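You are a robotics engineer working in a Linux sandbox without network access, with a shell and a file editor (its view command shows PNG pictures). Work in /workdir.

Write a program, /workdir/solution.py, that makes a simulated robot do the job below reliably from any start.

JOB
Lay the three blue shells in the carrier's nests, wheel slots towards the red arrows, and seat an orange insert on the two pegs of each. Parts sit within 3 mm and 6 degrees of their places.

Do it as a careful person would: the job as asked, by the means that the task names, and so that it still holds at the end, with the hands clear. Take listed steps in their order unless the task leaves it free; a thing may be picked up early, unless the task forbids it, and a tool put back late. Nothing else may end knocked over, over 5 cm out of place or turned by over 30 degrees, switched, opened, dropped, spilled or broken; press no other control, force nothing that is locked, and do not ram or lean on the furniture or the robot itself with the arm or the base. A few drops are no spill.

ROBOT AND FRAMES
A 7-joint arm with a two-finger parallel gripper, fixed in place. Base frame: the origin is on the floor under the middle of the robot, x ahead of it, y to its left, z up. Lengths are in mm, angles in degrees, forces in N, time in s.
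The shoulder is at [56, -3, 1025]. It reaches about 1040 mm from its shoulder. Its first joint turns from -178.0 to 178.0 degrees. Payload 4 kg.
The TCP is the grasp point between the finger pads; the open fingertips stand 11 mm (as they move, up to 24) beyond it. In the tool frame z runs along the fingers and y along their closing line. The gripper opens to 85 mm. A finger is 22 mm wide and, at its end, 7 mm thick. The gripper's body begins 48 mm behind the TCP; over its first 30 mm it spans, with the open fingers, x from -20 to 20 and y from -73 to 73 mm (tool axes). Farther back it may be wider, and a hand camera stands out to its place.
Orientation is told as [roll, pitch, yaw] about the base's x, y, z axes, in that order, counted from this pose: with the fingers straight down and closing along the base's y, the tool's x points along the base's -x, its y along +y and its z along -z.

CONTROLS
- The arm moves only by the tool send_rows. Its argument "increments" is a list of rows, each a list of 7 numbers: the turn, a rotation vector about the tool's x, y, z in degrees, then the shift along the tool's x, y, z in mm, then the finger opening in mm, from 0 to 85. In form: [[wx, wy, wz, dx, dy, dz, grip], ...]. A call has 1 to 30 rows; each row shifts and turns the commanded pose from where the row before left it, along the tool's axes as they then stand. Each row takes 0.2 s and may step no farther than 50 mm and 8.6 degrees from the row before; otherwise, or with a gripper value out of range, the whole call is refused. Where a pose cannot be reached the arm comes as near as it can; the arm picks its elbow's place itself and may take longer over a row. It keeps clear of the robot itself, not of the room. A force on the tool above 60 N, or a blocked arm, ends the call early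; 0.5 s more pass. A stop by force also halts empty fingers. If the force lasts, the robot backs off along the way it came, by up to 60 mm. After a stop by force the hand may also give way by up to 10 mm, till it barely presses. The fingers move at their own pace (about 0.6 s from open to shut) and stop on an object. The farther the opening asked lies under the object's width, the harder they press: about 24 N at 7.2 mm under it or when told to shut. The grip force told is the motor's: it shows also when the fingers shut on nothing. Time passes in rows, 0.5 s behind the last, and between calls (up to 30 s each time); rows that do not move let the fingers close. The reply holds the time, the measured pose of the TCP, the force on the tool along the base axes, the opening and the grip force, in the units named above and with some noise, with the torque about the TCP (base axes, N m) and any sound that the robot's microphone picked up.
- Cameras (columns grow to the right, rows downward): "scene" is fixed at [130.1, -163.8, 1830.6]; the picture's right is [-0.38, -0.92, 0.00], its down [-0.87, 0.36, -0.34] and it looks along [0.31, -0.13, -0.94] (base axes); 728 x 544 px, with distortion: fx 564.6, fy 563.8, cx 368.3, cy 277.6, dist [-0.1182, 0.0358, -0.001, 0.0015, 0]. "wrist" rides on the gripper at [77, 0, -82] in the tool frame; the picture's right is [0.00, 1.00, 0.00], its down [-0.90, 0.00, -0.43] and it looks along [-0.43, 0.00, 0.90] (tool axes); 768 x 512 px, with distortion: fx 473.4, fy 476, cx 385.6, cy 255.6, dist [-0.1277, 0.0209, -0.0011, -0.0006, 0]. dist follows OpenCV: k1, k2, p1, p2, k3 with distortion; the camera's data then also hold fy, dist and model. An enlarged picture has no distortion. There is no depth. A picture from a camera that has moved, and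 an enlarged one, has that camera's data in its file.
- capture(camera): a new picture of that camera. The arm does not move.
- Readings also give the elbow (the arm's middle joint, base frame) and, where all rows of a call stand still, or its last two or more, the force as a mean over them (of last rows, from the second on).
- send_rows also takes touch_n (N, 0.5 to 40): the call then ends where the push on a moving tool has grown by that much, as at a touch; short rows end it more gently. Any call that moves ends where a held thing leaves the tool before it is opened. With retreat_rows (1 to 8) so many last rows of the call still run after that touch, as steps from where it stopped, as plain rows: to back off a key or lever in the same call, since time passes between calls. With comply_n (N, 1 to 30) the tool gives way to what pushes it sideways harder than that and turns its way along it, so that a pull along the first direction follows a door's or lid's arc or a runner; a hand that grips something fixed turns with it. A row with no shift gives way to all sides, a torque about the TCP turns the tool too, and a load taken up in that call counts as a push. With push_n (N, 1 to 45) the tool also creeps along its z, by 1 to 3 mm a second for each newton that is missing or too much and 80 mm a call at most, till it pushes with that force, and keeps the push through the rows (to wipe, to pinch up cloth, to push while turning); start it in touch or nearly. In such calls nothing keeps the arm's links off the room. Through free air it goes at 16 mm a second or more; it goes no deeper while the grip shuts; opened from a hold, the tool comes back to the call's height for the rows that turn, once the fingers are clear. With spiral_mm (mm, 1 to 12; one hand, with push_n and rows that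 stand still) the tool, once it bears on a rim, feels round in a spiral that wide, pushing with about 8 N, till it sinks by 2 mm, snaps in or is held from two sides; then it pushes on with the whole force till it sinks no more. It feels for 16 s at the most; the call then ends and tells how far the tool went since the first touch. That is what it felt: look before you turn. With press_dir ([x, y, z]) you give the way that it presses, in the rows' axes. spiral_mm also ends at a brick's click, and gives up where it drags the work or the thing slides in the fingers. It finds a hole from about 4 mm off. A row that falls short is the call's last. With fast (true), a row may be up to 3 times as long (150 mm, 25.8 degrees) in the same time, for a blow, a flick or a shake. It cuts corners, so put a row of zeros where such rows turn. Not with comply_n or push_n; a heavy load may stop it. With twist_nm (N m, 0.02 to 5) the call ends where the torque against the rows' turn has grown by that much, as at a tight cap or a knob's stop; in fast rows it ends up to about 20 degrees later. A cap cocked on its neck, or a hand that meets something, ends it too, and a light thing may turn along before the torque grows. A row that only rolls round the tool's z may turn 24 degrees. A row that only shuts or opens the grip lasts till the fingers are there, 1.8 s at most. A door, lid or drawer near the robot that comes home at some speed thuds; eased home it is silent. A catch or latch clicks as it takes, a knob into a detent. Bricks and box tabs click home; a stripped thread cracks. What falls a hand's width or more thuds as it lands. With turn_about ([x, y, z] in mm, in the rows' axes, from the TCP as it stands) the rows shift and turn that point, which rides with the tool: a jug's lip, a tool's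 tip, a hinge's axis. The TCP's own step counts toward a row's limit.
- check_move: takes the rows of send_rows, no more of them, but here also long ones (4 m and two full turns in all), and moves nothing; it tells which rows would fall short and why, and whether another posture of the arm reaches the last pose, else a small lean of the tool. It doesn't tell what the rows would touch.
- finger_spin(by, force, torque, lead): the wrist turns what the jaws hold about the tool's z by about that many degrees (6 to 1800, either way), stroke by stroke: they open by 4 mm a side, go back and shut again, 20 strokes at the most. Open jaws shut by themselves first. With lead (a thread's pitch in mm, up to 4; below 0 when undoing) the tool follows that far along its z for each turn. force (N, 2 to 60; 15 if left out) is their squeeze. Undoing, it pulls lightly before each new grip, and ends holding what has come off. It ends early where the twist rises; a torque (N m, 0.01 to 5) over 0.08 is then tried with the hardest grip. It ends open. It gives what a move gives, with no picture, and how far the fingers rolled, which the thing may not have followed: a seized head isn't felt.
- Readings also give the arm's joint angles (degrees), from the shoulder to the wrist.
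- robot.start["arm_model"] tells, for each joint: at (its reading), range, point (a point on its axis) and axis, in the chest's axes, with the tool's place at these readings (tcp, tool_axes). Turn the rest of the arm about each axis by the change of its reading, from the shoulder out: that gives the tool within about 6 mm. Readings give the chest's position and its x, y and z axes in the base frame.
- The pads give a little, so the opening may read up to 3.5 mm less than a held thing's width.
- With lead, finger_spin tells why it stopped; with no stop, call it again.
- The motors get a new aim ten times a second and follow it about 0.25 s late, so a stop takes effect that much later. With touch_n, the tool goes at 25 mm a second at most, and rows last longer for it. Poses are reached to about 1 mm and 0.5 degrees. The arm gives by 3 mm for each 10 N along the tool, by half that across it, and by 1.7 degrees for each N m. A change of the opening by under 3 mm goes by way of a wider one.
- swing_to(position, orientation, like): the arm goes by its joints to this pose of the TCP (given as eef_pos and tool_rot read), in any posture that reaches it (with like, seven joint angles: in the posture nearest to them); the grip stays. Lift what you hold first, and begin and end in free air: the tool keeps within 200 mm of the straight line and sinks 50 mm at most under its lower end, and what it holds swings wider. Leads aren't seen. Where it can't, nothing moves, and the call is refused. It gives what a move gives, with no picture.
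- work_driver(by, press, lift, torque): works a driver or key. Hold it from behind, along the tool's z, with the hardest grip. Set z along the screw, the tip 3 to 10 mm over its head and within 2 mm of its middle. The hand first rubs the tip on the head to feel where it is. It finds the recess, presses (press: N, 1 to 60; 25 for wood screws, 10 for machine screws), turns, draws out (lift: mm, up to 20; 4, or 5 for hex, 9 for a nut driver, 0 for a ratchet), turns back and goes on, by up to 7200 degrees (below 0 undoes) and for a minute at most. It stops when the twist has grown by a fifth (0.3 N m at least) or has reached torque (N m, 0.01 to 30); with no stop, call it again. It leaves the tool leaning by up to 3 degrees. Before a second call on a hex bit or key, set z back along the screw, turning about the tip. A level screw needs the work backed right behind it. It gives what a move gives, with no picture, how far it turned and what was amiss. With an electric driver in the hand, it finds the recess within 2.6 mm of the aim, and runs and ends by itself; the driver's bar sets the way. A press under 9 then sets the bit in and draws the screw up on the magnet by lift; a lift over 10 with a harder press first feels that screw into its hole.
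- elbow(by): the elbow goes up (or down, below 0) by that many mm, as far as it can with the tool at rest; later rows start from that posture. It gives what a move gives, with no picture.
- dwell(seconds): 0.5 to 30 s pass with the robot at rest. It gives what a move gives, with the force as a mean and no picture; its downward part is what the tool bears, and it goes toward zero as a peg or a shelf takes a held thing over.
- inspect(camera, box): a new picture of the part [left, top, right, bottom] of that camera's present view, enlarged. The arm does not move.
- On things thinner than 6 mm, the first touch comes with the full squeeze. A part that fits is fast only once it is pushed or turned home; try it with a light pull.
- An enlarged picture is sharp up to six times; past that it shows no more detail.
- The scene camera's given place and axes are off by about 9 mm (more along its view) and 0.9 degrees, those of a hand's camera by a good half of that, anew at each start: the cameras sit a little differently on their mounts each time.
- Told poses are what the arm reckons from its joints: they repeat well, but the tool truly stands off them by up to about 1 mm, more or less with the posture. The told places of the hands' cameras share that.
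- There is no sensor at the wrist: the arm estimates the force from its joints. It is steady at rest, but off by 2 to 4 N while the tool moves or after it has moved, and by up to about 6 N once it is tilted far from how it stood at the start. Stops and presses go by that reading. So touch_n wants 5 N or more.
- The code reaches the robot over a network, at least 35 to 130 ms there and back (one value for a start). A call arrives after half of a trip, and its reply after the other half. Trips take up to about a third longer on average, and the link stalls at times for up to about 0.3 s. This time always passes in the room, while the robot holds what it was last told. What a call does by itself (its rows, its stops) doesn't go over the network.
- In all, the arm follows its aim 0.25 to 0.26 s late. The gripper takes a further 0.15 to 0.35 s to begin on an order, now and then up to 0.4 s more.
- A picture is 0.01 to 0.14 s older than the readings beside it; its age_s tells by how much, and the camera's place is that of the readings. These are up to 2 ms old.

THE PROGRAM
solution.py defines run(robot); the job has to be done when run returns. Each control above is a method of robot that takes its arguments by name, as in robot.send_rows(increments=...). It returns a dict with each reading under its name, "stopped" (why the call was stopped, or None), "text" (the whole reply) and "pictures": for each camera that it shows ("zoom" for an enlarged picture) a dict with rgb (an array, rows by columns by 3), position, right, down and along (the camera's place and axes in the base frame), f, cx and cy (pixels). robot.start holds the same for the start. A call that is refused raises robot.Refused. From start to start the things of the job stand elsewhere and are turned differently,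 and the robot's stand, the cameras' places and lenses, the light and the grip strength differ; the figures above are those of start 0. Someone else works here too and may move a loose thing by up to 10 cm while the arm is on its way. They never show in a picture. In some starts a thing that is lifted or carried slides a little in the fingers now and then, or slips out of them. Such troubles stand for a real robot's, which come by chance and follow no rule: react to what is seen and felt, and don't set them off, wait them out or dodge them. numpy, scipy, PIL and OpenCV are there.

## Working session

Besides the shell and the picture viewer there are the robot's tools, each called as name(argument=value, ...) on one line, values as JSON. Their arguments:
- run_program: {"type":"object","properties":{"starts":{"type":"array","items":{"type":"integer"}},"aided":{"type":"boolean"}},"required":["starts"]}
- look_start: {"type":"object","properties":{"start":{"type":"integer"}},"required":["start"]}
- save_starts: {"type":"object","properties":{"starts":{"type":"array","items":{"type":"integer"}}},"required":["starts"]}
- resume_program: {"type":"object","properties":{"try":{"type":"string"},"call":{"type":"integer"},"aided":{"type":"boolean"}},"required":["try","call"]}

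Start 0 reads:
time: 0.0
eef_pos: [301.3, -347.6, 1019.7]
tool_rot: [0.0, 0.0, 0.1]
ft_force: [0.0, 0.0, 0.0]
ft_torque: [0.0, 0.0, 0.0]
opening: 85.1
grip_force: 0.1
joint angles: [-55.1, 17.2, 0.4, 90.9, -0.1, 71.9, -124.4]
elbow: [127.2, -105.0, 1426.9]
chest position: [-0.1, -0.2, 1024.8]
chest axes: [[1.0, 0.0004, 0.0], [-0.0004, 1.0, 0.0], [0.0, 0.0, 1.0]]
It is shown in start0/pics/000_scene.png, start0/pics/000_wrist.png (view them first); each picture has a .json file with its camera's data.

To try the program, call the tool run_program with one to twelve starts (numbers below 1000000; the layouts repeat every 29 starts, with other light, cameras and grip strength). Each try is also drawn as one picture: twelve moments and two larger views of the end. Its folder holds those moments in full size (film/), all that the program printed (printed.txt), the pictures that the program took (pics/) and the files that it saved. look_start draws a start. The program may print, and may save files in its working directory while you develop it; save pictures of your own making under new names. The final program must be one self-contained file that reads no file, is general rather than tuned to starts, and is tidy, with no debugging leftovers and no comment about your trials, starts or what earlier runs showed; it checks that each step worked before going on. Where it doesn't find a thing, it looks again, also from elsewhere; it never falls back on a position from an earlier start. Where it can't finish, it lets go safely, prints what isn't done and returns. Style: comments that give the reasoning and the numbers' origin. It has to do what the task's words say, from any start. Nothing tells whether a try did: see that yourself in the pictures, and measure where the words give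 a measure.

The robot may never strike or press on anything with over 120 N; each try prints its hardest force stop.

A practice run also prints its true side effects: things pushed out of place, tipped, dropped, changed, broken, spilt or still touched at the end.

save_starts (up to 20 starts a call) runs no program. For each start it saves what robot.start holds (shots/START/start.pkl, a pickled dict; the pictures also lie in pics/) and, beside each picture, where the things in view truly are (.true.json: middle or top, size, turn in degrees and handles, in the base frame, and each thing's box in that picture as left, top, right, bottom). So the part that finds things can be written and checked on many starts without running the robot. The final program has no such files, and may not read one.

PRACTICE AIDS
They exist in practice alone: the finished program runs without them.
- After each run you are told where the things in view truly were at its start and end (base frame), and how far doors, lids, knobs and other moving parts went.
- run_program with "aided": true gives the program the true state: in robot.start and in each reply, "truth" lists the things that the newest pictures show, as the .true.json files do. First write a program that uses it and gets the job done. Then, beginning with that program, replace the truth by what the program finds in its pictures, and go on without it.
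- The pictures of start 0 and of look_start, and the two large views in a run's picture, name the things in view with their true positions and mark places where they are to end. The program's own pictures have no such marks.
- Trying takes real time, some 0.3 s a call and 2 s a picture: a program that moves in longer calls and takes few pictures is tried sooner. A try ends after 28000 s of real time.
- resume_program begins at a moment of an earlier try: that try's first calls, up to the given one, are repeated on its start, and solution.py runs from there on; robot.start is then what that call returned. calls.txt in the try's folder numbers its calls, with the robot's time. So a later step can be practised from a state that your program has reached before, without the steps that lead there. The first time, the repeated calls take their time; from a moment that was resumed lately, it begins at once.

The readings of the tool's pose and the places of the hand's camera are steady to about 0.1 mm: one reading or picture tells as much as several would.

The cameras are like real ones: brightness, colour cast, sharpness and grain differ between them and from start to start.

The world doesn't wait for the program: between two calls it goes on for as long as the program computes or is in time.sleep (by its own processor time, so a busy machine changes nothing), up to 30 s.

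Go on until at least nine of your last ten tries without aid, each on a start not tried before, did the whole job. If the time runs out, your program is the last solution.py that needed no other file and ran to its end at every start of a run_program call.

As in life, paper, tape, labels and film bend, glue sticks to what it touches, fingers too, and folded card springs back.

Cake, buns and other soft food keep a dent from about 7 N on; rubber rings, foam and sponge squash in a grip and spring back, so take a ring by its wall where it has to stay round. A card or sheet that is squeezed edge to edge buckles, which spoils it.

```bash
cd /workdir; ls -laR . | head -50; cat start0/pics/*.json
```

```text
.:
total 16
drwxr-xr-x  4 agent agent 4096 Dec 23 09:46 .
drwxr-xr-x 22 root  root  4096 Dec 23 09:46 ..
drwxr-xr-x  2 agent agent 4096 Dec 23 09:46 pics
drwxr-xr-x  3 agent agent 4096 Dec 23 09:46 start0

./pics:
total 8
drwxr-xr-x 2 agent agent 4096 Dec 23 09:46 .
drwxr-xr-x 4 agent agent 4096 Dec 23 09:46 ..

./start0:
total 12
drwxr-xr-x 3 agent agent 4096 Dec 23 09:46 .
drwxr-xr-x 4 agent agent 4096 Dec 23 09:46 ..
drwxr-xr-x 2 agent agent 4096 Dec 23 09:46 pics

./start0/pics:
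total 916
drwxr-xr-x 2 agent agent   4096 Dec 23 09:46 .
drwxr-xr-x 3 agent agent   4096 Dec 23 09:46 ..
-rw-r--r-- 1 agent agent    273 Jan  1  1970 000_scene.json
-rw-r--r-- 1 agent agent 491926 Jan  1  1970 000_scene.png
-rw-r--r-- 1 agent agent    272 Jan  1  1970 000_wrist.json
-rw-r--r-- 1 agent agent 425322 Jan  1  1970 000_wrist.png
{"position": [130.1, -163.8, 1830.6], "right": [-0.3849, -0.923, 0.0], "down": [-0.8676, 0.3618, -0.3412], "along": [0.3149, -0.1313, -0.94], "f": 564.6, "cx": 368.3, "cy": 277.6, "fy": 563.8, "dist": [-0.1182, 0.0358, -0.001, 0.0015, 0], "model": "radial", "age_s": 0.032}{"position": [224.0, -347.5, 1101.1], "right": [-0.0036, 1.0, -0.0022], "down": [0.9028, 0.0042, 0.43], "along": [0.43, -0.0005, -0.9028], "f": 473.4, "cx": 385.6, "cy": 255.6, "fy": 476.0, "dist": [-0.1277, 0.0209, -0.0011, -0.0006, 0], "model": "radial", "age_s": 0.043}
```

View /workdir/start0/pics/000_scene.png

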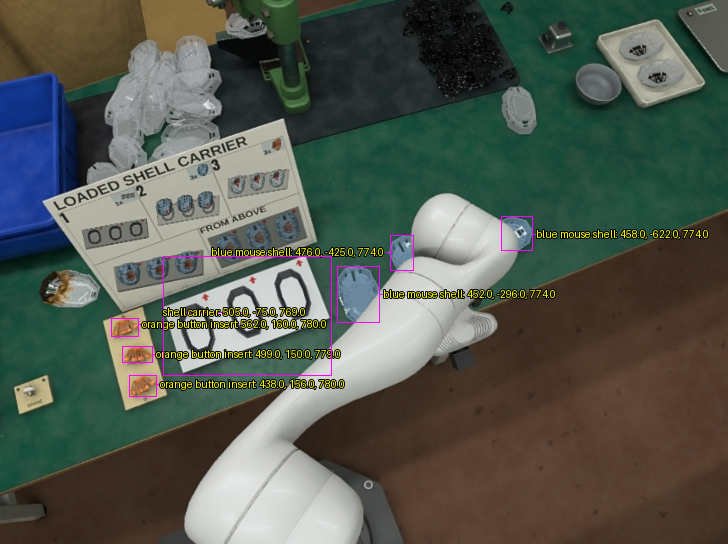

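View /workdir/start0/pics/000_wrist.png

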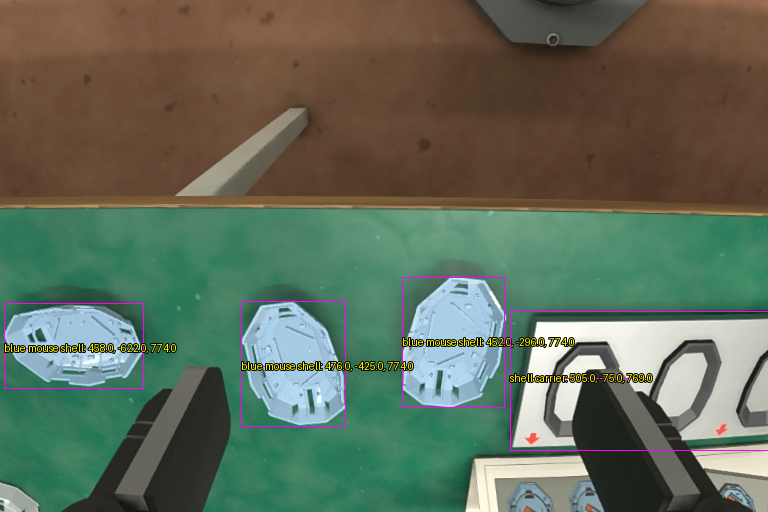

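save_starts(starts=[0,1,2,3,4,5,6,7,8,9,10,11,12,13,14,15,16,17,18,19])

```text
shots/0: start.pkl, pics/000_scene.true.json, pics/000_wrist.true.json
shots/1: start.pkl, pics/000_scene.true.json, pics/000_wrist.true.json
shots/2: start.pkl, pics/000_scene.true.json, pics/000_wrist.true.json
shots/3: start.pkl, pics/000_scene.true.json, pics/000_wrist.true.json
shots/4: start.pkl, pics/000_scene.true.json, pics/000_wrist.true.json
shots/5: start.pkl, pics/000_scene.true.json, pics/000_wrist.true.json
shots/6: start.pkl, pics/000_scene.true.json, pics/000_wrist.true.json
shots/7: start.pkl, pics/000_scene.true.json, pics/000_wrist.true.json
shots/8: start.pkl, pics/000_scene.true.json, pics/000_wrist.true.json
shots/9: start.pkl, pics/000_scene.true.json, pics/000_wrist.true.json
shots/10: start.pkl, pics/000_scene.true.json, pics/000_wrist.true.json
shots/11: start.pkl, pics/000_scene.true.json, pics/000_wrist.true.json
shots/12: start.pkl, pics/000_scene.true.json, pics/000_wrist.true.json
shots/13: start.pkl, pics/000_scene.true.json, pics/000_wrist.true.json
shots/14: start.pkl, pics/000_scene.true.json, pics/000_wrist.true.json
shots/15: start.pkl, pics/000_scene.true.json, pics/000_wrist.true.json
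shots/16: start.pkl, pics/000_scene.true.json, pics/000_wrist.true.json
shots/17: start.pkl, pics/000_scene.true.json, pics/000_wrist.true.json
shots/18: start.pkl, pics/000_scene.true.json, pics/000_wrist.true.json
shots/19: start.pkl, pics/000_scene.true.json, pics/000_wrist.true.json
```

```bash
cd /workdir; ls -R shots | head -30; cat shots/0/pics/*.true.json; nproc; free -g; python3 -c "import cv2,scipy,numpy,sys;print(cv2.__version__,scipy.__version__,numpy.__version__,sys.version)"; pip list 2>/dev/null
```

```text
shots:
0
1
10
11
12
13
14
15
16
17
18
19
2
3
4
5
6
7
8
9

shots/0:
pics
start.pkl

shots/0/pics:
000_scene.json
000_scene.png
000_scene.true.json
{"time_s": 0.0, "things": [{"name": "blue mouse shell", "centre": [452.0, -296.0, 774.0], "size": [128.0, 80.0, 28.0], "yaw": -7.0, "tilt": 0, "foot_top_z": [760.0, 788.0], "box": [337, 266, 379, 322]}, {"name": "orange button insert", "centre": [438.0, 156.0, 780.0], "size": [56.0, 28.0, 4.0], "yaw": -82.0, "tilt": 0, "foot_top_z": [778.0, 782.0], "box": [129, 375, 156, 396]}, {"name": "blue mouse shell", "centre": [476.0, -425.0, 774.0], "size": [128.0, 80.0, 28.0], "yaw": 9.0, "tilt": 0, "foot_top_z": [760.0, 788.0], "box": [390, 235, 413, 270]}, {"name": "orange button insert", "centre": [499.0, 150.0, 779.0], "size": [56.0, 28.0, 4.0], "yaw": -97.0, "tilt": 21, "foot_top_z": [767.0, 792.0], "box": [122, 346, 152, 362]}, {"name": "blue mouse shell", "centre": [458.0, -622.0, 774.0], "size": [128.0, 80.0, 28.0], "yaw": 96.0, "tilt": 0, "foot_top_z": [760.0, 788.0], "box": [501, 216, 532, 250]}, {"name": "orange button insert", "centre": [562.0, 160.0, 780.0], "size": [56.0, 28.0, 4.0], "yaw": -89.0, "tilt": 0, "foot_top_z": [778.0, 782.0], "box": [111, 318, 138, 336]}, {"name": "shell carrier", "centre":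 [505.0, -75.0, 769.0], "size": [304.0, 144.0, 18.0], "yaw": -90.0, "tilt": 0, "foot_top_z": [760.0, 777.0], "box": [163, 256, 331, 375]}]}{"time_s": 0.0, "things": [{"name": "blue mouse shell", "centre": [452.0, -296.0, 774.0], "size": [128.0, 80.0, 28.0], "yaw": -7.0, "tilt": 0, "foot_top_z": [760.0, 788.0], "box": [402, 277, 504, 407]}, {"name": "orange button insert", "centre": [438.0, 156.0, 780.0], "size": [56.0, 28.0, 4.0], "yaw": -82.0, "tilt": 0, "foot_top_z": [778.0, 782.0]}, {"name": "blue mouse shell", "centre": [476.0, -425.0, 774.0], "size": [128.0, 80.0, 28.0], "yaw": 9.0, "tilt": 0, "foot_top_z": [760.0, 788.0], "box": [241, 301, 345, 426]}, {"name": "orange button insert", "centre": [499.0, 150.0, 779.0], "size": [56.0, 28.0, 4.0], "yaw": -97.0, "tilt": 21, "foot_top_z": [767.0, 792.0]}, {"name": "blue mouse shell", "centre": [458.0, -622.0, 774.0], "size": [128.0, 80.0, 28.0], "yaw": 96.0, "tilt": 0, "foot_top_z": [760.0, 788.0], "box": [4, 303, 143, 388]}, {"name": "orange button insert", "centre": [562.0, 160.0, 780.0], "size": [56.0, 28.0, 4.0], "yaw": -89.0, "tilt": 0, "foot_top_z": [778.0, 782.0]}, {"name": "shell carrier", "centre": [505.0, -75.0, 769.0], "size": [304.0, 144.0, 18.0], "yaw": -90.0, "tilt": 0, "foot_top_z": [760.0, 777.0], "box": [510, 311, 784, 450]}]}2
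               total        used        free      shared  buff/cache   available
Mem:               3           0           3           0           0           3
Swap:              0           0           0
4.12.0 1.16.1 2.3.5 3.13.15 (main, Aug  5 2026, 12:25:43) [GCC 15.3.0]
```

save_starts(starts=[20,21,22,23,24,25,26,27,28])

```text
shots/20: start.pkl, pics/000_scene.true.json, pics/000_wrist.true.json
shots/21: start.pkl, pics/000_scene.true.json, pics/000_wrist.true.json
shots/22: start.pkl, pics/000_scene.true.json, pics/000_wrist.true.json
shots/23: start.pkl, pics/000_scene.true.json, pics/000_wrist.true.json
shots/24: start.pkl, pics/000_scene.true.json, pics/000_wrist.true.json
shots/25: start.pkl, pics/000_scene.true.json, pics/000_wrist.true.json
shots/26: start.pkl, pics/000_scene.true.json, pics/000_wrist.true.json
shots/27: start.pkl, pics/000_scene.true.json, pics/000_wrist.true.json
shots/28: start.pkl, pics/000_scene.true.json, pics/000_wrist.true.json
```

```bash
cd /workdir; python3 -c "
import pickle,json
import numpy as np
d=pickle.load(open('shots/0/start.pkl','rb'))
for k,v in d.items():
    if k=='pictures':
        for c,p in v.items(): print(c,{a:(b if a!='rgb' else b.shape) for a,b in p.items()})
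    else: print(k,v)
for s in range(20):
    d=pickle.load(open(f'shots/{s}/start.pkl','rb'))
    print(s,d['eef_pos'],d['tool_rot'],d['pictures']['scene']['position'],d['pictures']['scene']['along'])
    t=json.load(open(f'shots/{s}/pics/000_scene.true.json'))
    for o in sorted(t['things'],key=lambda o:o['name']): print('    ',o['name'],o['centre'],o['size'],o['yaw'],o['tilt'],o['foot_top_z'])
"
```

```text
stopped None
text time: 0.0
eef_pos: [301.3, -347.6, 1019.7]
tool_rot: [0.0, 0.0, 0.1]
ft_force: [0.0, 0.0, 0.0]
ft_torque: [0.0, 0.0, 0.0]
opening: 85.1
grip_force: 0.1
joint angles: [-55.1, 17.2, 0.4, 90.9, -0.1, 71.9, -124.4]
elbow: [127.2, -105.0, 1426.9]
chest position: [-0.1, -0.2, 1024.8]
chest axes: [[1.0, 0.0004, 0.0], [-0.0004, 1.0, 0.0], [0.0, 0.0, 1.0]]
time 0.0
eef_pos [301.3, -347.6, 1019.7]
tool_rot [0.0, 0.0, 0.1]
ft_force [0.0, 0.0, 0.0]
ft_torque [0.0, 0.0, 0.0]
opening 85.1
grip_force 0.1
joint angles [-55.1, 17.2, 0.4, 90.9, -0.1, 71.9, -124.4]
elbow [127.2, -105.0, 1426.9]
chest position [-0.1, -0.2, 1024.8]
chest axes [[1.0, 0.0004, 0.0], [-0.0004, 1.0, 0.0], [0.0, 0.0, 1.0]]
scene {'position': array([ 130.1, -163.8, 1830.6]), 'right': array([-0.3849, -0.923 ,  0.    ]), 'down': array([-0.8676,  0.3618, -0.3412]), 'along': array([ 0.3149, -0.1313, -0.94  ]), 'f': 564.6, 'cx': 368.3, 'cy': 277.6, 'fy': 563.8, 'dist': array([-0.1182,  0.0358, -0.001 ,  0.0015,  0.    ]), 'model': 'radial', 'age_s': 0.032, 'rgb': (544, 728, 3)}
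wrist {'position': array([ 224. , -347.5, 1101.1]), 'right': array([-0.0036,  1.    , -0.0022]), 'down': array([0.9028, 0.0042, 0.43  ]), 'along': array([ 4.300e-01, -5.000e-04, -9.028e-01]), 'f': 473.4, 'cx': 385.6, 'cy': 255.6, 'fy': 476.0, 'dist': array([-0.1277,  0.0209, -0.0011, -0.0006,  0.    ]), 'model': 'radial', 'age_s': 0.043, 'rgb': (512, 768, 3)}
arm_model {'at': [-55.06, 17.15, 0.43, 90.94, -0.07, 71.9, -124.4], 'range': [[-175.0, 175.0], [-126.0, 126.0], [-175.0, 175.0], [2.0, 145.0], [-175.0, 175.0], [-117.0, 117.0], [-175.0, 175.0]], 'point': [[60.0, 0.0, -128.4], [55.6, -3.1, 0.0], [85.9, -57.6, 201.0], [126.7, -104.8, 402.0], [244.1, -264.5, 337.3], [301.3, -347.4, 304.4], [301.3, -347.5, 137.0]], 'axis': [[0.0, 0.0, 1.0], [0.8197, 0.5727, 0.0], [-0.1689, 0.2417, -0.9555], [0.8238, 0.5668, -0.0022], [-0.5382, 0.7835, 0.3105], [0.8241, 0.5665, -0.0011], [0.0007, 0.0008, 1.0]], 'slides': [False, False, False, False, False, False, False], 'tcp': [301.2, -347.6, -5.1], 'tool_axes': [[-1.0, -0.0019, 0.0007], [-0.0019, 1.0, -0.0008], [-0.0007, -0.0008, -1.0]]}
0 [301.3, -347.6, 1019.7] [0.0, 0.0, 0.1] [ 130.1 -163.8 1830.6] [ 0.3149 -0.1313 -0.94  ]
     blue mouse shell [452.0, -296.0, 774.0] [128.0, 80.0, 28.0] -7.0 0 [760.0, 788.0]
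     blue mouse shell [476.0, -425.0, 774.0] [128.0, 80.0, 28.0] 9.0 0 [760.0, 788.0]
     blue mouse shell [458.0, -622.0, 774.0] [128.0, 80.0, 28.0] 96.0 0 [760.0, 788.0]
     orange button insert [438.0, 156.0, 780.0] [56.0, 28.0, 4.0] -82.0 0 [778.0, 782.0]
     orange button insert [499.0, 150.0, 779.0] [56.0, 28.0, 4.0] -97.0 21 [767.0, 792.0]
     orange button insert [562.0, 160.0, 780.0] [56.0, 28.0, 4.0] -89.0 0 [778.0, 782.0]
     shell carrier [505.0, -75.0, 769.0] [304.0, 144.0, 18.0] -90.0 0 [760.0, 777.0]
1 [480.0, -256.3, 1017.2] [-0.1, -0.2, 0.1] [  53.6 -710.7 1680.3] [ 0.4566  0.4002 -0.7945]
     blue mouse shell [463.0, -374.0, 774.0] [128.0, 80.0, 28.0] -1.0 0 [760.0, 788.0]
     blue mouse shell [518.0, -475.0, 774.0] [128.0, 80.0, 28.0] 178.0 0 [760.0, 788.0]
     blue mouse shell [562.0, -619.0, 774.0] [128.0, 80.0, 28.0] -52.0 0 [760.0, 788.0]
     leaflet [677.0, -100.0, 902.0] [420.0, 155.0, 283.0] -90.0 0 [760.0, 1043.0]
     orange button insert [438.0, 110.0, 780.0] [56.0, 28.0, 4.0] -88.0 0 [778.0, 782.0]
     orange button insert [500.0, 110.0, 780.0] [56.0, 28.0, 4.0] -93.0 0 [778.0, 782.0]
     orange button insert [562.0, 110.0, 780.0] [56.0, 28.0, 4.0] -89.0 0 [778.0, 782.0]
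     shell carrier [505.0, -125.0, 769.0] [304.0, 144.0, 18.0] -90.0 0 [760.0, 777.0]
2 [-53.7, -456.6, 1030.7] [0.0, 0.0, 0.0] [  -3.7 -257.6 1810.1] [ 0.2047 -0.163  -0.9652]
     blue mouse shell [184.0, -465.0, 774.0] [128.0, 80.0, 28.0] -54.0 0 [760.0, 788.0]
     blue mouse shell [111.0, -546.0, 774.0] [128.0, 80.0, 28.0] -43.0 0 [760.0, 788.0]
     blue mouse shell [5.0, -669.0, 774.0] [128.0, 80.0, 28.0] 128.0 0 [760.0, 788.0]
     orange button insert [494.0, -126.0, 780.0] [56.0, 28.0, 4.0] -133.0 0 [778.0, 782.0]
     orange button insert [537.0, -170.0, 780.0] [56.0, 28.0, 4.0] -138.0 0 [778.0, 782.0]
     orange button insert [581.0, -214.0, 780.0] [56.0, 28.0, 4.0] -134.0 0 [778.0, 782.0]
3 [126.8, -424.2, 1058.3] [0.0, 0.0, 0.1] [ 134.9 -416.6 1863.6] [ 0.327   0.0823 -0.9414]
     blue mouse shell [464.0, -366.0, 774.0] [128.0, 80.0, 28.0] -170.0 0 [760.0, 788.0]
     blue mouse shell [567.0, -495.0, 774.0] [128.0, 80.0, 28.0] -25.0 0 [760.0, 788.0]
     blue mouse shell [544.0, -665.0, 774.0] [128.0, 80.0, 28.0] 138.0 0 [760.0, 788.0]
     orange button insert [438.0, 110.0, 780.0] [56.0, 28.0, 4.0] -88.0 0 [778.0, 782.0]
     orange button insert [489.0, 100.0, 779.0] [56.0, 28.0, 4.0] -97.0 21 [767.0, 792.0]
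     orange button insert [562.0, 110.0, 780.0] [56.0, 28.0, 4.0] -89.0 0 [778.0, 782.0]
4 [521.6, -152.9, 1023.2] [0.0, 0.0, 0.0] [-188.7 -857.7 1431. ] [ 0.6303  0.5383 -0.5595]
     blue mouse shell [543.0, -599.0, 774.0] [128.0, 80.0, 28.0] 106.0 0 [760.0, 788.0]
     blue mouse shell [477.0, -416.0, 774.0] [128.0, 80.0, 28.0] -174.0 0 [760.0, 788.0]
     blue mouse shell [366.0, -584.0, 774.0] [128.0, 80.0, 28.0] 135.0 0 [760.0, 788.0]
     leaflet [627.0, -50.0, 902.0] [420.0, 155.0, 283.0] -90.0 0 [760.0, 1043.0]
     mouse shell [848.0, -58.0, 808.0] [128.0, 80.0, 28.0] 105.0 146 [754.0, 861.0]
     mouse shell [883.0, -82.0, 783.0] [128.0, 80.0, 28.0] 80.0 22 [754.0, 813.0]
     orange button insert [388.0, 160.0, 780.0] [56.0, 28.0, 4.0] -88.0 0 [778.0, 782.0]
     orange button insert [432.0, 150.0, 777.0] [56.0, 28.0, 4.0] -88.0 33 [768.0, 787.0]
     orange button insert [512.0, 160.0, 780.0] [56.0, 28.0, 4.0] -89.0 0 [778.0, 782.0]
     shell carrier [455.0, -75.0, 769.0] [304.0, 144.0, 18.0] -90.0 0 [760.0, 777.0]
5 [426.0, -173.9, 1095.4] [0.0, -0.2, -0.2] [ -372.3 -1037.1  1590.2] [ 0.6094  0.5745 -0.5465]
     blue mouse shell [433.0, -305.0, 774.0] [128.0, 80.0, 28.0] 2.0 0 [760.0, 788.0]
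     blue mouse shell [420.0, -417.0, 774.0] [128.0, 80.0, 28.0] -3.0 0 [760.0, 788.0]
     blue mouse shell [416.0, -584.0, 774.0] [128.0, 80.0, 28.0] 78.0 0 [760.0, 788.0]
     leaflet [627.0, -50.0, 902.0] [420.0, 155.0, 283.0] -90.0 0 [760.0, 1043.0]
     orange button insert [388.0, 160.0, 780.0] [56.0, 28.0, 4.0] -88.0 0 [778.0, 782.0]
     orange button insert [443.0, 149.0, 779.0] [56.0, 28.0, 4.0] -102.0 21 [767.0, 792.0]
     orange button insert [512.0, 160.0, 780.0] [56.0, 28.0, 4.0] -89.0 0 [778.0, 782.0]
     shell carrier [455.0, -75.0, 769.0] [304.0, 144.0, 18.0] -90.0 0 [760.0, 777.0]
6 [97.8, -406.4, 1031.4] [0.0, 0.0, 0.0] [ 115.7   32.5 1814.5] [ 0.2643 -0.2415 -0.9337]
     blue mouse shell [377.0, -293.0, 774.0] [128.0, 80.0, 28.0] 68.0 0 [760.0, 788.0]
     blue mouse shell [509.0, -330.0, 774.0] [128.0, 80.0, 28.0] -98.0 0 [760.0, 788.0]
     blue mouse shell [408.0, -531.0, 774.0] [128.0, 80.0, 28.0] 137.0 0 [760.0, 788.0]
     orange button insert [388.0, 210.0, 780.0] [56.0, 28.0, 4.0] -88.0 0 [778.0, 782.0]
     orange button insert [450.0, 210.0, 780.0] [56.0, 28.0, 4.0] -93.0 0 [778.0, 782.0]
     orange button insert [512.0, 210.0, 780.0] [56.0, 28.0, 4.0] -89.0 0 [778.0, 782.0]
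7 [438.7, -137.1, 1105.9] [0.0, 0.1, 0.2] [ -18.3  407.5 1490.2] [ 0.5164 -0.5649 -0.6436]
     blue mouse shell [455.0, -303.0, 774.0] [128.0, 80.0, 28.0] 1.0 0 [760.0, 788.0]
     blue mouse shell [420.0, -402.0, 774.0] [128.0, 80.0, 28.0] -2.0 0 [760.0, 788.0]
     blue mouse shell [483.0, -553.0, 774.0] [128.0, 80.0, 28.0] 15.0 0 [760.0, 788.0]
     leaflet [627.0, -50.0, 902.0] [420.0, 155.0, 283.0] -90.0 0 [760.0, 1043.0]
     orange button insert [388.0, 160.0, 780.0] [56.0, 28.0, 4.0] -88.0 0 [778.0, 782.0]
     orange button insert [450.0, 154.0, 780.0] [56.0, 28.0, 4.0] -98.0 0 [778.0, 782.0]
     orange button insert [512.0, 160.0, 780.0] [56.0, 28.0, 4.0] -89.0 0 [778.0, 782.0]
     shell carrier [455.0, -75.0, 769.0] [304.0, 144.0, 18.0] -90.0 0 [760.0, 777.0]
8 [415.0, -198.2, 1076.9] [0.0, -0.1, 0.0] [  65.9 -339.2 2179.7] [ 0.3233  0.0417 -0.9454]
     blue mouse shell [513.0, -322.0, 774.0] [128.0, 80.0, 28.0] -13.0 0 [760.0, 788.0]
     blue mouse shell [594.0, -463.0, 774.0] [128.0, 80.0, 28.0] 35.0 0 [760.0, 788.0]
     blue mouse shell [599.0, -637.0, 774.0] [128.0, 80.0, 28.0] 72.0 0 [760.0, 788.0]
     leaflet [727.0, -50.0, 902.0] [420.0, 155.0, 283.0] -90.0 0 [760.0, 1043.0]
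     orange button insert [488.0, 160.0, 780.0] [56.0, 28.0, 4.0] -88.0 0 [778.0, 782.0]
     orange button insert [552.0, 150.0, 780.0] [56.0, 28.0, 4.0] -92.0 20 [768.0, 791.0]
     orange button insert [612.0, 160.0, 780.0] [56.0, 28.0, 4.0] -89.0 0 [778.0, 782.0]
     shell carrier [555.0, -75.0, 769.0] [304.0, 144.0, 18.0] -90.0 0 [760.0, 777.0]
9 [543.4, -3.8, 1012.5] [0.0, 0.0, 0.0] [  85.4 -914.9 1528.2] [ 0.3375  0.6332 -0.6965]
     blue mouse shell [441.0, -340.0, 774.0] [128.0, 80.0, 28.0] -7.0 0 [760.0, 788.0]
     blue mouse shell [486.0, -460.0, 774.0] [128.0, 80.0, 28.0] 12.0 0 [760.0, 788.0]
     blue mouse shell [415.0, -619.0, 774.0] [128.0, 80.0, 28.0] 64.0 0 [760.0, 788.0]
     leaflet [627.0, -100.0, 902.0] [420.0, 155.0, 283.0] -90.0 0 [760.0, 1043.0]
     mouse shell [759.0, -142.0, 782.0] [128.0, 80.0, 28.0] 62.0 168 [752.0, 811.0]
     mouse shell [818.0, -61.0, 793.0] [128.0, 80.0, 28.0] 107.0 13 [764.0, 822.0]
     mouse shell [848.0, -108.0, 808.0] [128.0, 80.0, 28.0] 105.0 146 [754.0, 861.0]
     mouse shell [883.0, -132.0, 783.0] [128.0, 80.0, 28.0] 80.0 22 [754.0, 813.0]
     new scroll wheel [456.0, 320.0, 781.0] [22.0, 19.0, 22.0] -90.0 13 [768.0, 794.0]
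     orange button insert [388.0, 110.0, 780.0] [56.0, 28.0, 4.0] -88.0 0 [778.0, 782.0]
     orange button insert [446.0, 96.0, 778.0] [56.0, 28.0, 4.0] -92.0 18 [768.0, 789.0]
     orange button insert [512.0, 117.0, 780.0] [56.0, 28.0, 4.0] -90.0 0 [778.0, 782.0]
     scorched mouse shell [630.0, 200.0, 774.0] [128.0, 80.0, 28.0] 62.0 0 [760.0, 788.0]
     shell carrier [455.0, -125.0, 769.0] [304.0, 144.0, 18.0] -90.0 0 [760.0, 777.0]
10 [451.9, 82.9, 1034.2] [0.1, 0.1, 0.0] [ 190.2 -429.  1827.1] [ 0.2944  0.1257 -0.9474]
     blue mouse shell [591.0, -391.0, 774.0] [128.0, 80.0, 28.0] 83.0 0 [760.0, 788.0]
     blue mouse shell [459.0, -488.0, 774.0] [128.0, 80.0, 28.0] 97.0 0 [760.0, 788.0]
     blue mouse shell [638.0, -567.0, 774.0] [128.0, 80.0, 28.0] -104.0 0 [760.0, 788.0]
     leaflet [723.0, -64.0, 902.0] [420.0, 155.0, 283.0] -90.0 0 [760.0, 1043.0]
     new scroll wheel [556.0, 370.0, 781.0] [22.0, 19.0, 22.0] -90.0 13 [768.0, 794.0]
     orange button insert [488.0, 160.0, 780.0] [56.0, 28.0, 4.0] -88.0 0 [778.0, 782.0]
     orange button insert [563.0, 149.0, 779.0] [56.0, 28.0, 4.0] -93.0 20 [768.0, 791.0]
     orange button insert [612.0, 160.0, 780.0] [56.0, 28.0, 4.0] -89.0 0 [778.0, 782.0]
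     scorched mouse shell [730.0, 250.0, 774.0] [128.0, 80.0, 28.0] 62.0 0 [760.0, 788.0]
     shell carrier [555.0, -75.0, 769.0] [304.0, 144.0, 18.0] -90.0 0 [760.0, 777.0]
11 [543.3, -10.1, 1000.1] [0.0, 0.0, 0.1] [ -228.  -1081.4  1680.1] [ 0.505   0.6224 -0.598 ]
     blue mouse shell [380.0, -327.0, 774.0] [128.0, 80.0, 28.0] -169.0 0 [760.0, 788.0]
     blue mouse shell [532.0, -401.0, 774.0] [128.0, 80.0, 28.0] 66.0 0 [760.0, 788.0]
     blue mouse shell [458.0, -575.0, 774.0] [128.0, 80.0, 28.0] 121.0 0 [760.0, 788.0]
     leaflet [627.0, 0.0, 902.0] [420.0, 155.0, 283.0] -90.0 0 [760.0, 1043.0]
     mouse shell [759.0, -42.0, 782.0] [128.0, 80.0, 28.0] 62.0 168 [752.0, 811.0]
     mouse shell [848.0, -8.0, 808.0] [128.0, 80.0, 28.0] 105.0 146 [754.0, 861.0]
     mouse shell [883.0, -32.0, 783.0] [128.0, 80.0, 28.0] 80.0 22 [754.0, 813.0]
     mouse shell [945.0, -61.0, 816.0] [128.0, 80.0, 28.0] 65.0 26 [771.0, 860.0]
     orange button insert [388.0, 210.0, 780.0] [56.0, 28.0, 4.0] -88.0 0 [778.0, 782.0]
     orange button insert [463.0, 198.0, 779.0] [56.0, 28.0, 4.0] -94.0 26 [763.0, 795.0]
     orange button insert [512.0, 210.0, 780.0] [56.0, 28.0, 4.0] -89.0 0 [778.0, 782.0]
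     scorched mouse shell [630.0, 300.0, 774.0] [128.0, 80.0, 28.0] 62.0 0 [760.0, 788.0]
     shell carrier [455.0, -25.0, 769.0] [304.0, 144.0, 18.0] -90.0 0 [760.0, 777.0]
12 [25.0, -441.8, 1008.3] [-0.1, 0.0, 0.0] [ 129.2 -455.2 1882.1] [ 0.3062  0.0755 -0.949 ]
     blue mouse shell [457.0, -421.0, 774.0] [128.0, 80.0, 28.0] -10.0 0 [760.0, 788.0]
     blue mouse shell [517.0, -539.0, 774.0] [128.0, 80.0, 28.0] -7.0 0 [760.0, 788.0]
     blue mouse shell [506.0, -702.0, 774.0] [128.0, 80.0, 28.0] 13.0 0 [760.0, 788.0]
     orange button insert [438.0, 60.0, 780.0] [56.0, 28.0, 4.0] -88.0 0 [778.0, 782.0]
     orange button insert [500.0, 60.0, 780.0] [56.0, 28.0, 4.0] -93.0 0 [778.0, 782.0]
     orange button insert [562.0, 60.0, 780.0] [56.0, 28.0, 4.0] -89.0 0 [778.0, 782.0]
13 [222.0, -401.8, 1047.1] [0.1, 0.0, -0.1] [ 495.8  455.9 1809.9] [-0.1522 -0.6546 -0.7405]
     blue mouse shell [256.0, -538.0, 774.0] [128.0, 80.0, 28.0] -56.0 0 [760.0, 788.0]
     blue mouse shell [155.0, -651.0, 774.0] [128.0, 80.0, 28.0] -46.0 0 [760.0, 788.0]
     blue mouse shell [88.0, -756.0, 774.0] [128.0, 80.0, 28.0] -46.0 0 [760.0, 788.0]
     leaflet [549.0, -479.0, 902.0] [420.0, 155.0, 283.0] -135.0 0 [760.0, 1043.0]
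     orange button insert [529.0, -161.0, 780.0] [56.0, 28.0, 4.0] -133.0 0 [778.0, 782.0]
     orange button insert [555.0, -205.0, 779.0] [56.0, 28.0, 4.0] -139.0 19 [768.0, 790.0]
     orange button insert [617.0, -249.0, 780.0] [56.0, 28.0, 4.0] -134.0 0 [778.0, 782.0]
     shell carrier [410.0, -375.0, 769.0] [304.0, 144.0, 18.0] -135.0 0 [760.0, 777.0]
14 [352.6, -271.4, 1073.2] [0.0, 0.0, 0.0] [  66.8  565.4 1851.5] [ 0.3271 -0.568  -0.7552]
     blue mouse shell [540.0, -317.0, 774.0] [128.0, 80.0, 28.0] 17.0 0 [760.0, 788.0]
     blue mouse shell [546.0, -452.0, 774.0] [128.0, 80.0, 28.0] 170.0 0 [760.0, 788.0]
     blue mouse shell [499.0, -599.0, 774.0] [128.0, 80.0, 28.0] 143.0 0 [760.0, 788.0]
     orange button insert [488.0, 160.0, 780.0] [56.0, 28.0, 4.0] -88.0 0 [778.0, 782.0]
     orange button insert [565.0, 148.0, 778.0] [56.0, 28.0, 4.0] -97.0 29 [762.0, 795.0]
     orange button insert [612.0, 160.0, 780.0] [56.0, 28.0, 4.0] -89.0 0 [778.0, 782.0]
     shell carrier [555.0, -75.0, 769.0] [304.0, 144.0, 18.0] -90.0 0 [760.0, 777.0]
15 [459.0, -26.7, 1101.3] [0.0, -0.1, -0.1] [-835.3  822.4 1993.1] [ 0.7056 -0.2827 -0.6497]
     blue mouse shell [436.0, 298.0, 774.0] [128.0, 80.0, 28.0] 39.0 0 [760.0, 788.0]
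     blue mouse shell [600.0, 272.0, 774.0] [128.0, 80.0, 28.0] 85.0 0 [760.0, 788.0]
     blue mouse shell [720.0, 106.0, 774.0] [128.0, 80.0, 28.0] 43.0 0 [760.0, 788.0]
     orange button insert [91.0, 600.0, 780.0] [56.0, 28.0, 4.0] -43.0 0 [778.0, 782.0]
     orange button insert [134.0, 643.0, 780.0] [56.0, 28.0, 4.0] -48.0 0 [778.0, 782.0]
     orange button insert [178.0, 687.0, 780.0] [56.0, 28.0, 4.0] -44.0 0 [778.0, 782.0]
16 [512.5, -180.5, 1020.5] [0.0, 0.0, 0.0] [ 109.8  378.9 1558.8] [ 0.4319 -0.5121 -0.7424]
     blue mouse shell [485.0, -305.0, 774.0] [128.0, 80.0, 28.0] -4.0 0 [760.0, 788.0]
     blue mouse shell [545.0, -418.0, 774.0] [128.0, 80.0, 28.0] -2.0 0 [760.0, 788.0]
     blue mouse shell [552.0, -608.0, 774.0] [128.0, 80.0, 28.0] 34.0 0 [760.0, 788.0]
     leaflet [727.0, -50.0, 902.0] [420.0, 155.0, 283.0] -90.0 0 [760.0, 1043.0]
     orange button insert [488.0, 160.0, 780.0] [56.0, 28.0, 4.0] -88.0 0 [778.0, 782.0]
     orange button insert [550.0, 160.0, 780.0] [56.0, 28.0, 4.0] -93.0 0 [778.0, 782.0]
     orange button insert [612.0, 160.0, 780.0] [56.0, 28.0, 4.0] -89.0 0 [778.0, 782.0]
     shell carrier [555.0, -75.0, 769.0] [304.0, 144.0, 18.0] -90.0 0 [760.0, 777.0]
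17 [427.3, -335.3, 1058.6] [0.0, 0.0, 0.0] [  16.3 -136.2 2144.7] [ 0.3129 -0.1359 -0.94  ]
     blue mouse shell [443.0, -345.0, 774.0] [128.0, 80.0, 28.0] -10.0 0 [760.0, 788.0]
     blue mouse shell [484.0, -461.0, 774.0] [128.0, 80.0, 28.0] -4.0 0 [760.0, 788.0]
     blue mouse shell [441.0, -631.0, 774.0] [128.0, 80.0, 28.0] 111.0 0 [760.0, 788.0]
     leaflet [677.0, -100.0, 902.0] [420.0, 155.0, 283.0] -90.0 0 [760.0, 1043.0]
     orange button insert [438.0, 110.0, 780.0] [56.0, 28.0, 4.0] -88.0 0 [778.0, 782.0]
     orange button insert [500.0, 110.0, 780.0] [56.0, 28.0, 4.0] -93.0 0 [778.0, 782.0]
     orange button insert [562.0, 110.0, 780.0] [56.0, 28.0, 4.0] -89.0 0 [778.0, 782.0]
     shell carrier [505.0, -125.0, 769.0] [304.0, 144.0, 18.0] -90.0 0 [760.0, 777.0]
18 [85.4, -452.0, 1012.7] [0.0, 0.1, -0.1] [ 270.5 -121.2 1791.1] [ 0.0755 -0.3709 -0.9256]
     blue mouse shell [273.0, -553.0, 774.0] [128.0, 80.0, 28.0] -46.0 0 [760.0, 788.0]
     blue mouse shell [183.0, -619.0, 774.0] [128.0, 80.0, 28.0] -49.0 0 [760.0, 788.0]
     blue mouse shell [59.0, -740.0, 774.0] [128.0, 80.0, 28.0] 112.0 0 [760.0, 788.0]
     orange button insert [564.0, -197.0, 780.0] [56.0, 28.0, 4.0] -133.0 0 [778.0, 782.0]
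     orange button insert [608.0, -241.0, 780.0] [56.0, 28.0, 4.0] -138.0 0 [778.0, 782.0]
     orange button insert [652.0, -284.0, 780.0] [56.0, 28.0, 4.0] -134.0 0 [778.0, 782.0]
     shell carrier [445.0, -410.0, 769.0] [304.0, 144.0, 18.0] -135.0 0 [760.0, 777.0]
19 [458.9, -32.8, 1051.4] [0.0, -0.1, 0.0] [ -81.7 -812.8 1447.8] [ 0.5963  0.5465 -0.588 ]
     blue mouse shell [510.0, -304.0, 774.0] [128.0, 80.0, 28.0] -9.0 0 [760.0, 788.0]
     blue mouse shell [588.0, -485.0, 774.0] [128.0, 80.0, 28.0] 65.0 0 [760.0, 788.0]
     blue mouse shell [445.0, -578.0, 774.0] [128.0, 80.0, 28.0] 77.0 0 [760.0, 788.0]
     leaflet [727.0, -50.0, 902.0] [420.0, 155.0, 283.0] -90.0 0 [760.0, 1043.0]
     orange button insert [488.0, 160.0, 780.0] [56.0, 28.0, 4.0] -88.0 0 [778.0, 782.0]
     orange button insert [563.0, 146.0, 778.0] [56.0, 28.0, 4.0] -95.0 26 [762.0, 793.0]
     orange button insert [612.0, 160.0, 780.0] [56.0, 28.0, 4.0] -89.0 0 [778.0, 782.0]
     shell carrier [555.0, -75.0, 769.0] [304.0, 144.0, 18.0] -90.0 0 [760.0, 777.0]
```

```bash
cd /workdir; python3 -c "
import pickle,json,cv2
import numpy as np
for s in range(20,29):
    d=pickle.load(open(f'shots/{s}/start.pkl','rb'))
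    print(s,d['eef_pos'],d['tool_rot'],d['pictures']['scene']['position'],d['joint angles'])
    t=json.load(open(f'shots/{s}/pics/000_scene.true.json'))
    for o in sorted(t['things'],key=lambda o:o['name']): 
        if o['name'][0] in 'bos':print('    ',o['name'],o['centre'],o['yaw'],o['tilt'],o['foot_top_z'])
for k in range(3):
    ims=[]
    for s in range(k*12,k*12+12):
        if s<29:
            d=pickle.load(open(f'shots/{s}/start.pkl','rb'))
            im=cv2.resize(d['pictures']['scene']['rgb'][:,:,::-1],(500,374),interpolation=cv2.INTER_AREA).copy()
            cv2.putText(im,str(s),(5,25),0,0.8,(0,255,255),2)
        else: im=np.zeros((374,500,3),np.uint8)
        ims.append(im)
    cv2.imwrite(f'/tmp/m{k}.png',np.vstack([np.hstack(ims[i*4:i*4+4]) for i in range(3)]))
"
```

```text
20 [288.4, -353.6, 1008.0] [-0.1, 0.0, 0.0] [ 397.7  721.8 1556.8] [-53.8, 17.3, 4.6, 93.0, -1.4, 69.7, -121.3]
     blue mouse shell [190.0, -467.0, 774.0] -51.0 0 [760.0, 788.0]
     blue mouse shell [102.0, -547.0, 774.0] 135.0 0 [760.0, 788.0]
     blue mouse shell [37.0, -712.0, 774.0] 111.0 0 [760.0, 788.0]
     orange button insert [494.0, -126.0, 780.0] -133.0 0 [778.0, 782.0]
     orange button insert [526.0, -174.0, 779.0] -144.0 21 [767.0, 792.0]
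     orange button insert [581.0, -214.0, 780.0] -134.0 0 [778.0, 782.0]
     shell carrier [375.0, -339.0, 769.0] -135.0 0 [760.0, 777.0]
21 [456.0, -59.7, 1044.5] [-0.2, -0.2, 0.1] [ 229.2 -504.7 1750.5] [119.2, -47.4, 78.2, 93.3, 46.7, 96.4, 140.5]
     blue mouse shell [503.0, -355.0, 774.0] -8.0 0 [760.0, 788.0]
     blue mouse shell [629.0, -499.0, 774.0] -93.0 0 [760.0, 788.0]
     blue mouse shell [485.0, -555.0, 774.0] 84.0 0 [760.0, 788.0]
     orange button insert [488.0, 110.0, 780.0] -88.0 0 [778.0, 782.0]
     orange button insert [558.0, 95.0, 778.0] -92.0 18 [768.0, 789.0]
     orange button insert [612.0, 110.0, 780.0] -89.0 0 [778.0, 782.0]
     shell carrier [555.0, -125.0, 769.0] -90.0 0 [760.0, 777.0]
22 [482.3, -64.3, 1017.0] [0.1, -0.1, -0.3] [  58.3 -284.3 1819.1] [40.6, 36.8, 84.7, 92.3, -36.9, 84.9, -133.7]
     blue mouse shell [469.0, -301.0, 774.0] -10.0 0 [760.0, 788.0]
     blue mouse shell [519.0, -424.0, 774.0] -6.0 0 [760.0, 788.0]
     blue mouse shell [535.0, -627.0, 774.0] -102.0 0 [760.0, 788.0]
     orange button insert [438.0, 160.0, 780.0] -88.0 0 [778.0, 782.0]
     orange button insert [484.0, 151.0, 778.0] -88.0 37 [767.0, 789.0]
     orange button insert [562.0, 160.0, 780.0] -89.0 0 [778.0, 782.0]
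     scorched mouse shell [680.0, 250.0, 774.0] 62.0 0 [760.0, 788.0]
     shell carrier [505.0, -75.0, 769.0] -90.0 0 [760.0, 777.0]
23 [86.7, -366.0, 1098.7] [0.0, 0.1, 0.2] [ 130.8 -219.7 1878.9] [-86.0, 7.4, 0.0, 88.8, 0.1, 83.8, -93.8]
     blue mouse shell [442.0, -245.0, 774.0] -8.0 0 [760.0, 788.0]
     blue mouse shell [518.0, -394.0, 774.0] 12.0 0 [760.0, 788.0]
     blue mouse shell [486.0, -578.0, 774.0] -67.0 0 [760.0, 788.0]
     orange button insert [438.0, 210.0, 780.0] -88.0 0 [778.0, 782.0]
     orange button insert [484.0, 219.0, 778.0] -89.0 37 [768.0, 788.0]
     orange button insert [562.0, 210.0, 780.0] -89.0 0 [778.0, 782.0]
24 [523.3, -146.2, 1020.4] [0.0, 0.0, 0.0] [  89.6 -693.5 1628.6] [7.3, 28.5, 40.9, 79.5, -18.5, 78.8, -146.3]
     blue mouse shell [559.0, -306.0, 774.0] -156.0 0 [760.0, 788.0]
     blue mouse shell [517.0, -459.0, 774.0] 0.0 0 [760.0, 788.0]
     blue mouse shell [527.0, -599.0, 774.0] 179.0 0 [760.0, 788.0]
     orange button insert [488.0, 160.0, 780.0] -88.0 0 [778.0, 782.0]
     orange button insert [551.0, 152.0, 780.0] -88.0 0 [778.0, 782.0]
     orange button insert [612.0, 160.0, 780.0] -89.0 0 [778.0, 782.0]
     shell carrier [555.0, -75.0, 769.0] -90.0 0 [760.0, 777.0]
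25 [509.8, -20.6, 1043.2] [0.1, 0.0, -0.1] [  -38.  -1083.9  1852.2] [-44.2, 48.4, -91.6, 81.0, 48.9, 97.1, 139.8]
     blue mouse shell [418.0, -468.0, 774.0] -158.0 0 [760.0, 788.0]
     blue mouse shell [578.0, -412.0, 774.0] -171.0 0 [760.0, 788.0]
     blue mouse shell [480.0, -667.0, 774.0] 62.0 0 [760.0, 788.0]
     orange button insert [438.0, 110.0, 780.0] -88.0 0 [778.0, 782.0]
     orange button insert [515.0, 97.0, 778.0] -94.0 27 [762.0, 794.0]
     orange button insert [562.0, 110.0, 780.0] -89.0 0 [778.0, 782.0]
     scorched mouse shell [680.0, 200.0, 774.0] 62.0 0 [760.0, 788.0]
     shell carrier [505.0, -125.0, 769.0] -90.0 0 [760.0, 777.0]
26 [269.5, -372.4, 1094.3] [0.0, 0.0, 0.0] [ 144.2 -492.8 1819.8] [-46.2, 15.9, 20.3, 79.6, -5.5, 85.5, -113.8]
     blue mouse shell [514.0, -361.0, 774.0] -179.0 0 [760.0, 788.0]
     blue mouse shell [481.0, -477.0, 774.0] -169.0 0 [760.0, 788.0]
     blue mouse shell [560.0, -659.0, 774.0] -75.0 0 [760.0, 788.0]
     orange button insert [438.0, 110.0, 780.0] -88.0 0 [778.0, 782.0]
     orange button insert [500.0, 110.0, 780.0] -93.0 0 [778.0, 782.0]
     orange button insert [562.0, 110.0, 780.0] -89.0 0 [778.0, 782.0]
27 [483.7, -247.8, 1053.3] [0.0, 0.0, 0.0] [  -9.  -830.2 1503.4] [-9.6, 27.1, 35.0, 73.4, -15.2, 84.0, -136.8]
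     blue mouse shell [488.0, -303.0, 774.0] -8.0 0 [760.0, 788.0]
     blue mouse shell [464.0, -426.0, 774.0] -5.0 0 [760.0, 788.0]
     blue mouse shell [460.0, -595.0, 774.0] -147.0 0 [760.0, 788.0]
     orange button insert [438.0, 160.0, 780.0] -88.0 0 [778.0, 782.0]
     orange button insert [485.0, 170.0, 778.0] -95.0 40 [767.0, 790.0]
     orange button insert [562.0, 160.0, 780.0] -87.0 0 [778.0, 782.0]
     shell carrier [505.0, -75.0, 769.0] -90.0 0 [760.0, 777.0]
28 [-36.0, -374.4, 1092.4] [0.0, 0.0, 0.0] [  34.3 -187.8 1804.1] [-104.9, 10.2, -0.4, 86.6, 0.0, 83.3, -75.5]
     blue mouse shell [106.0, -438.0, 774.0] 67.0 0 [760.0, 788.0]
     blue mouse shell [179.0, -648.0, 774.0] 176.0 0 [760.0, 788.0]
     blue mouse shell [-5.0, -602.0, 774.0] 10.0 0 [760.0, 788.0]
     orange button insert [494.0, -126.0, 780.0] -133.0 0 [778.0, 782.0]
     orange button insert [537.0, -170.0, 780.0] -138.0 0 [778.0, 782.0]
     orange button insert [581.0, -214.0, 780.0] -134.0 0 [778.0, 782.0]
```

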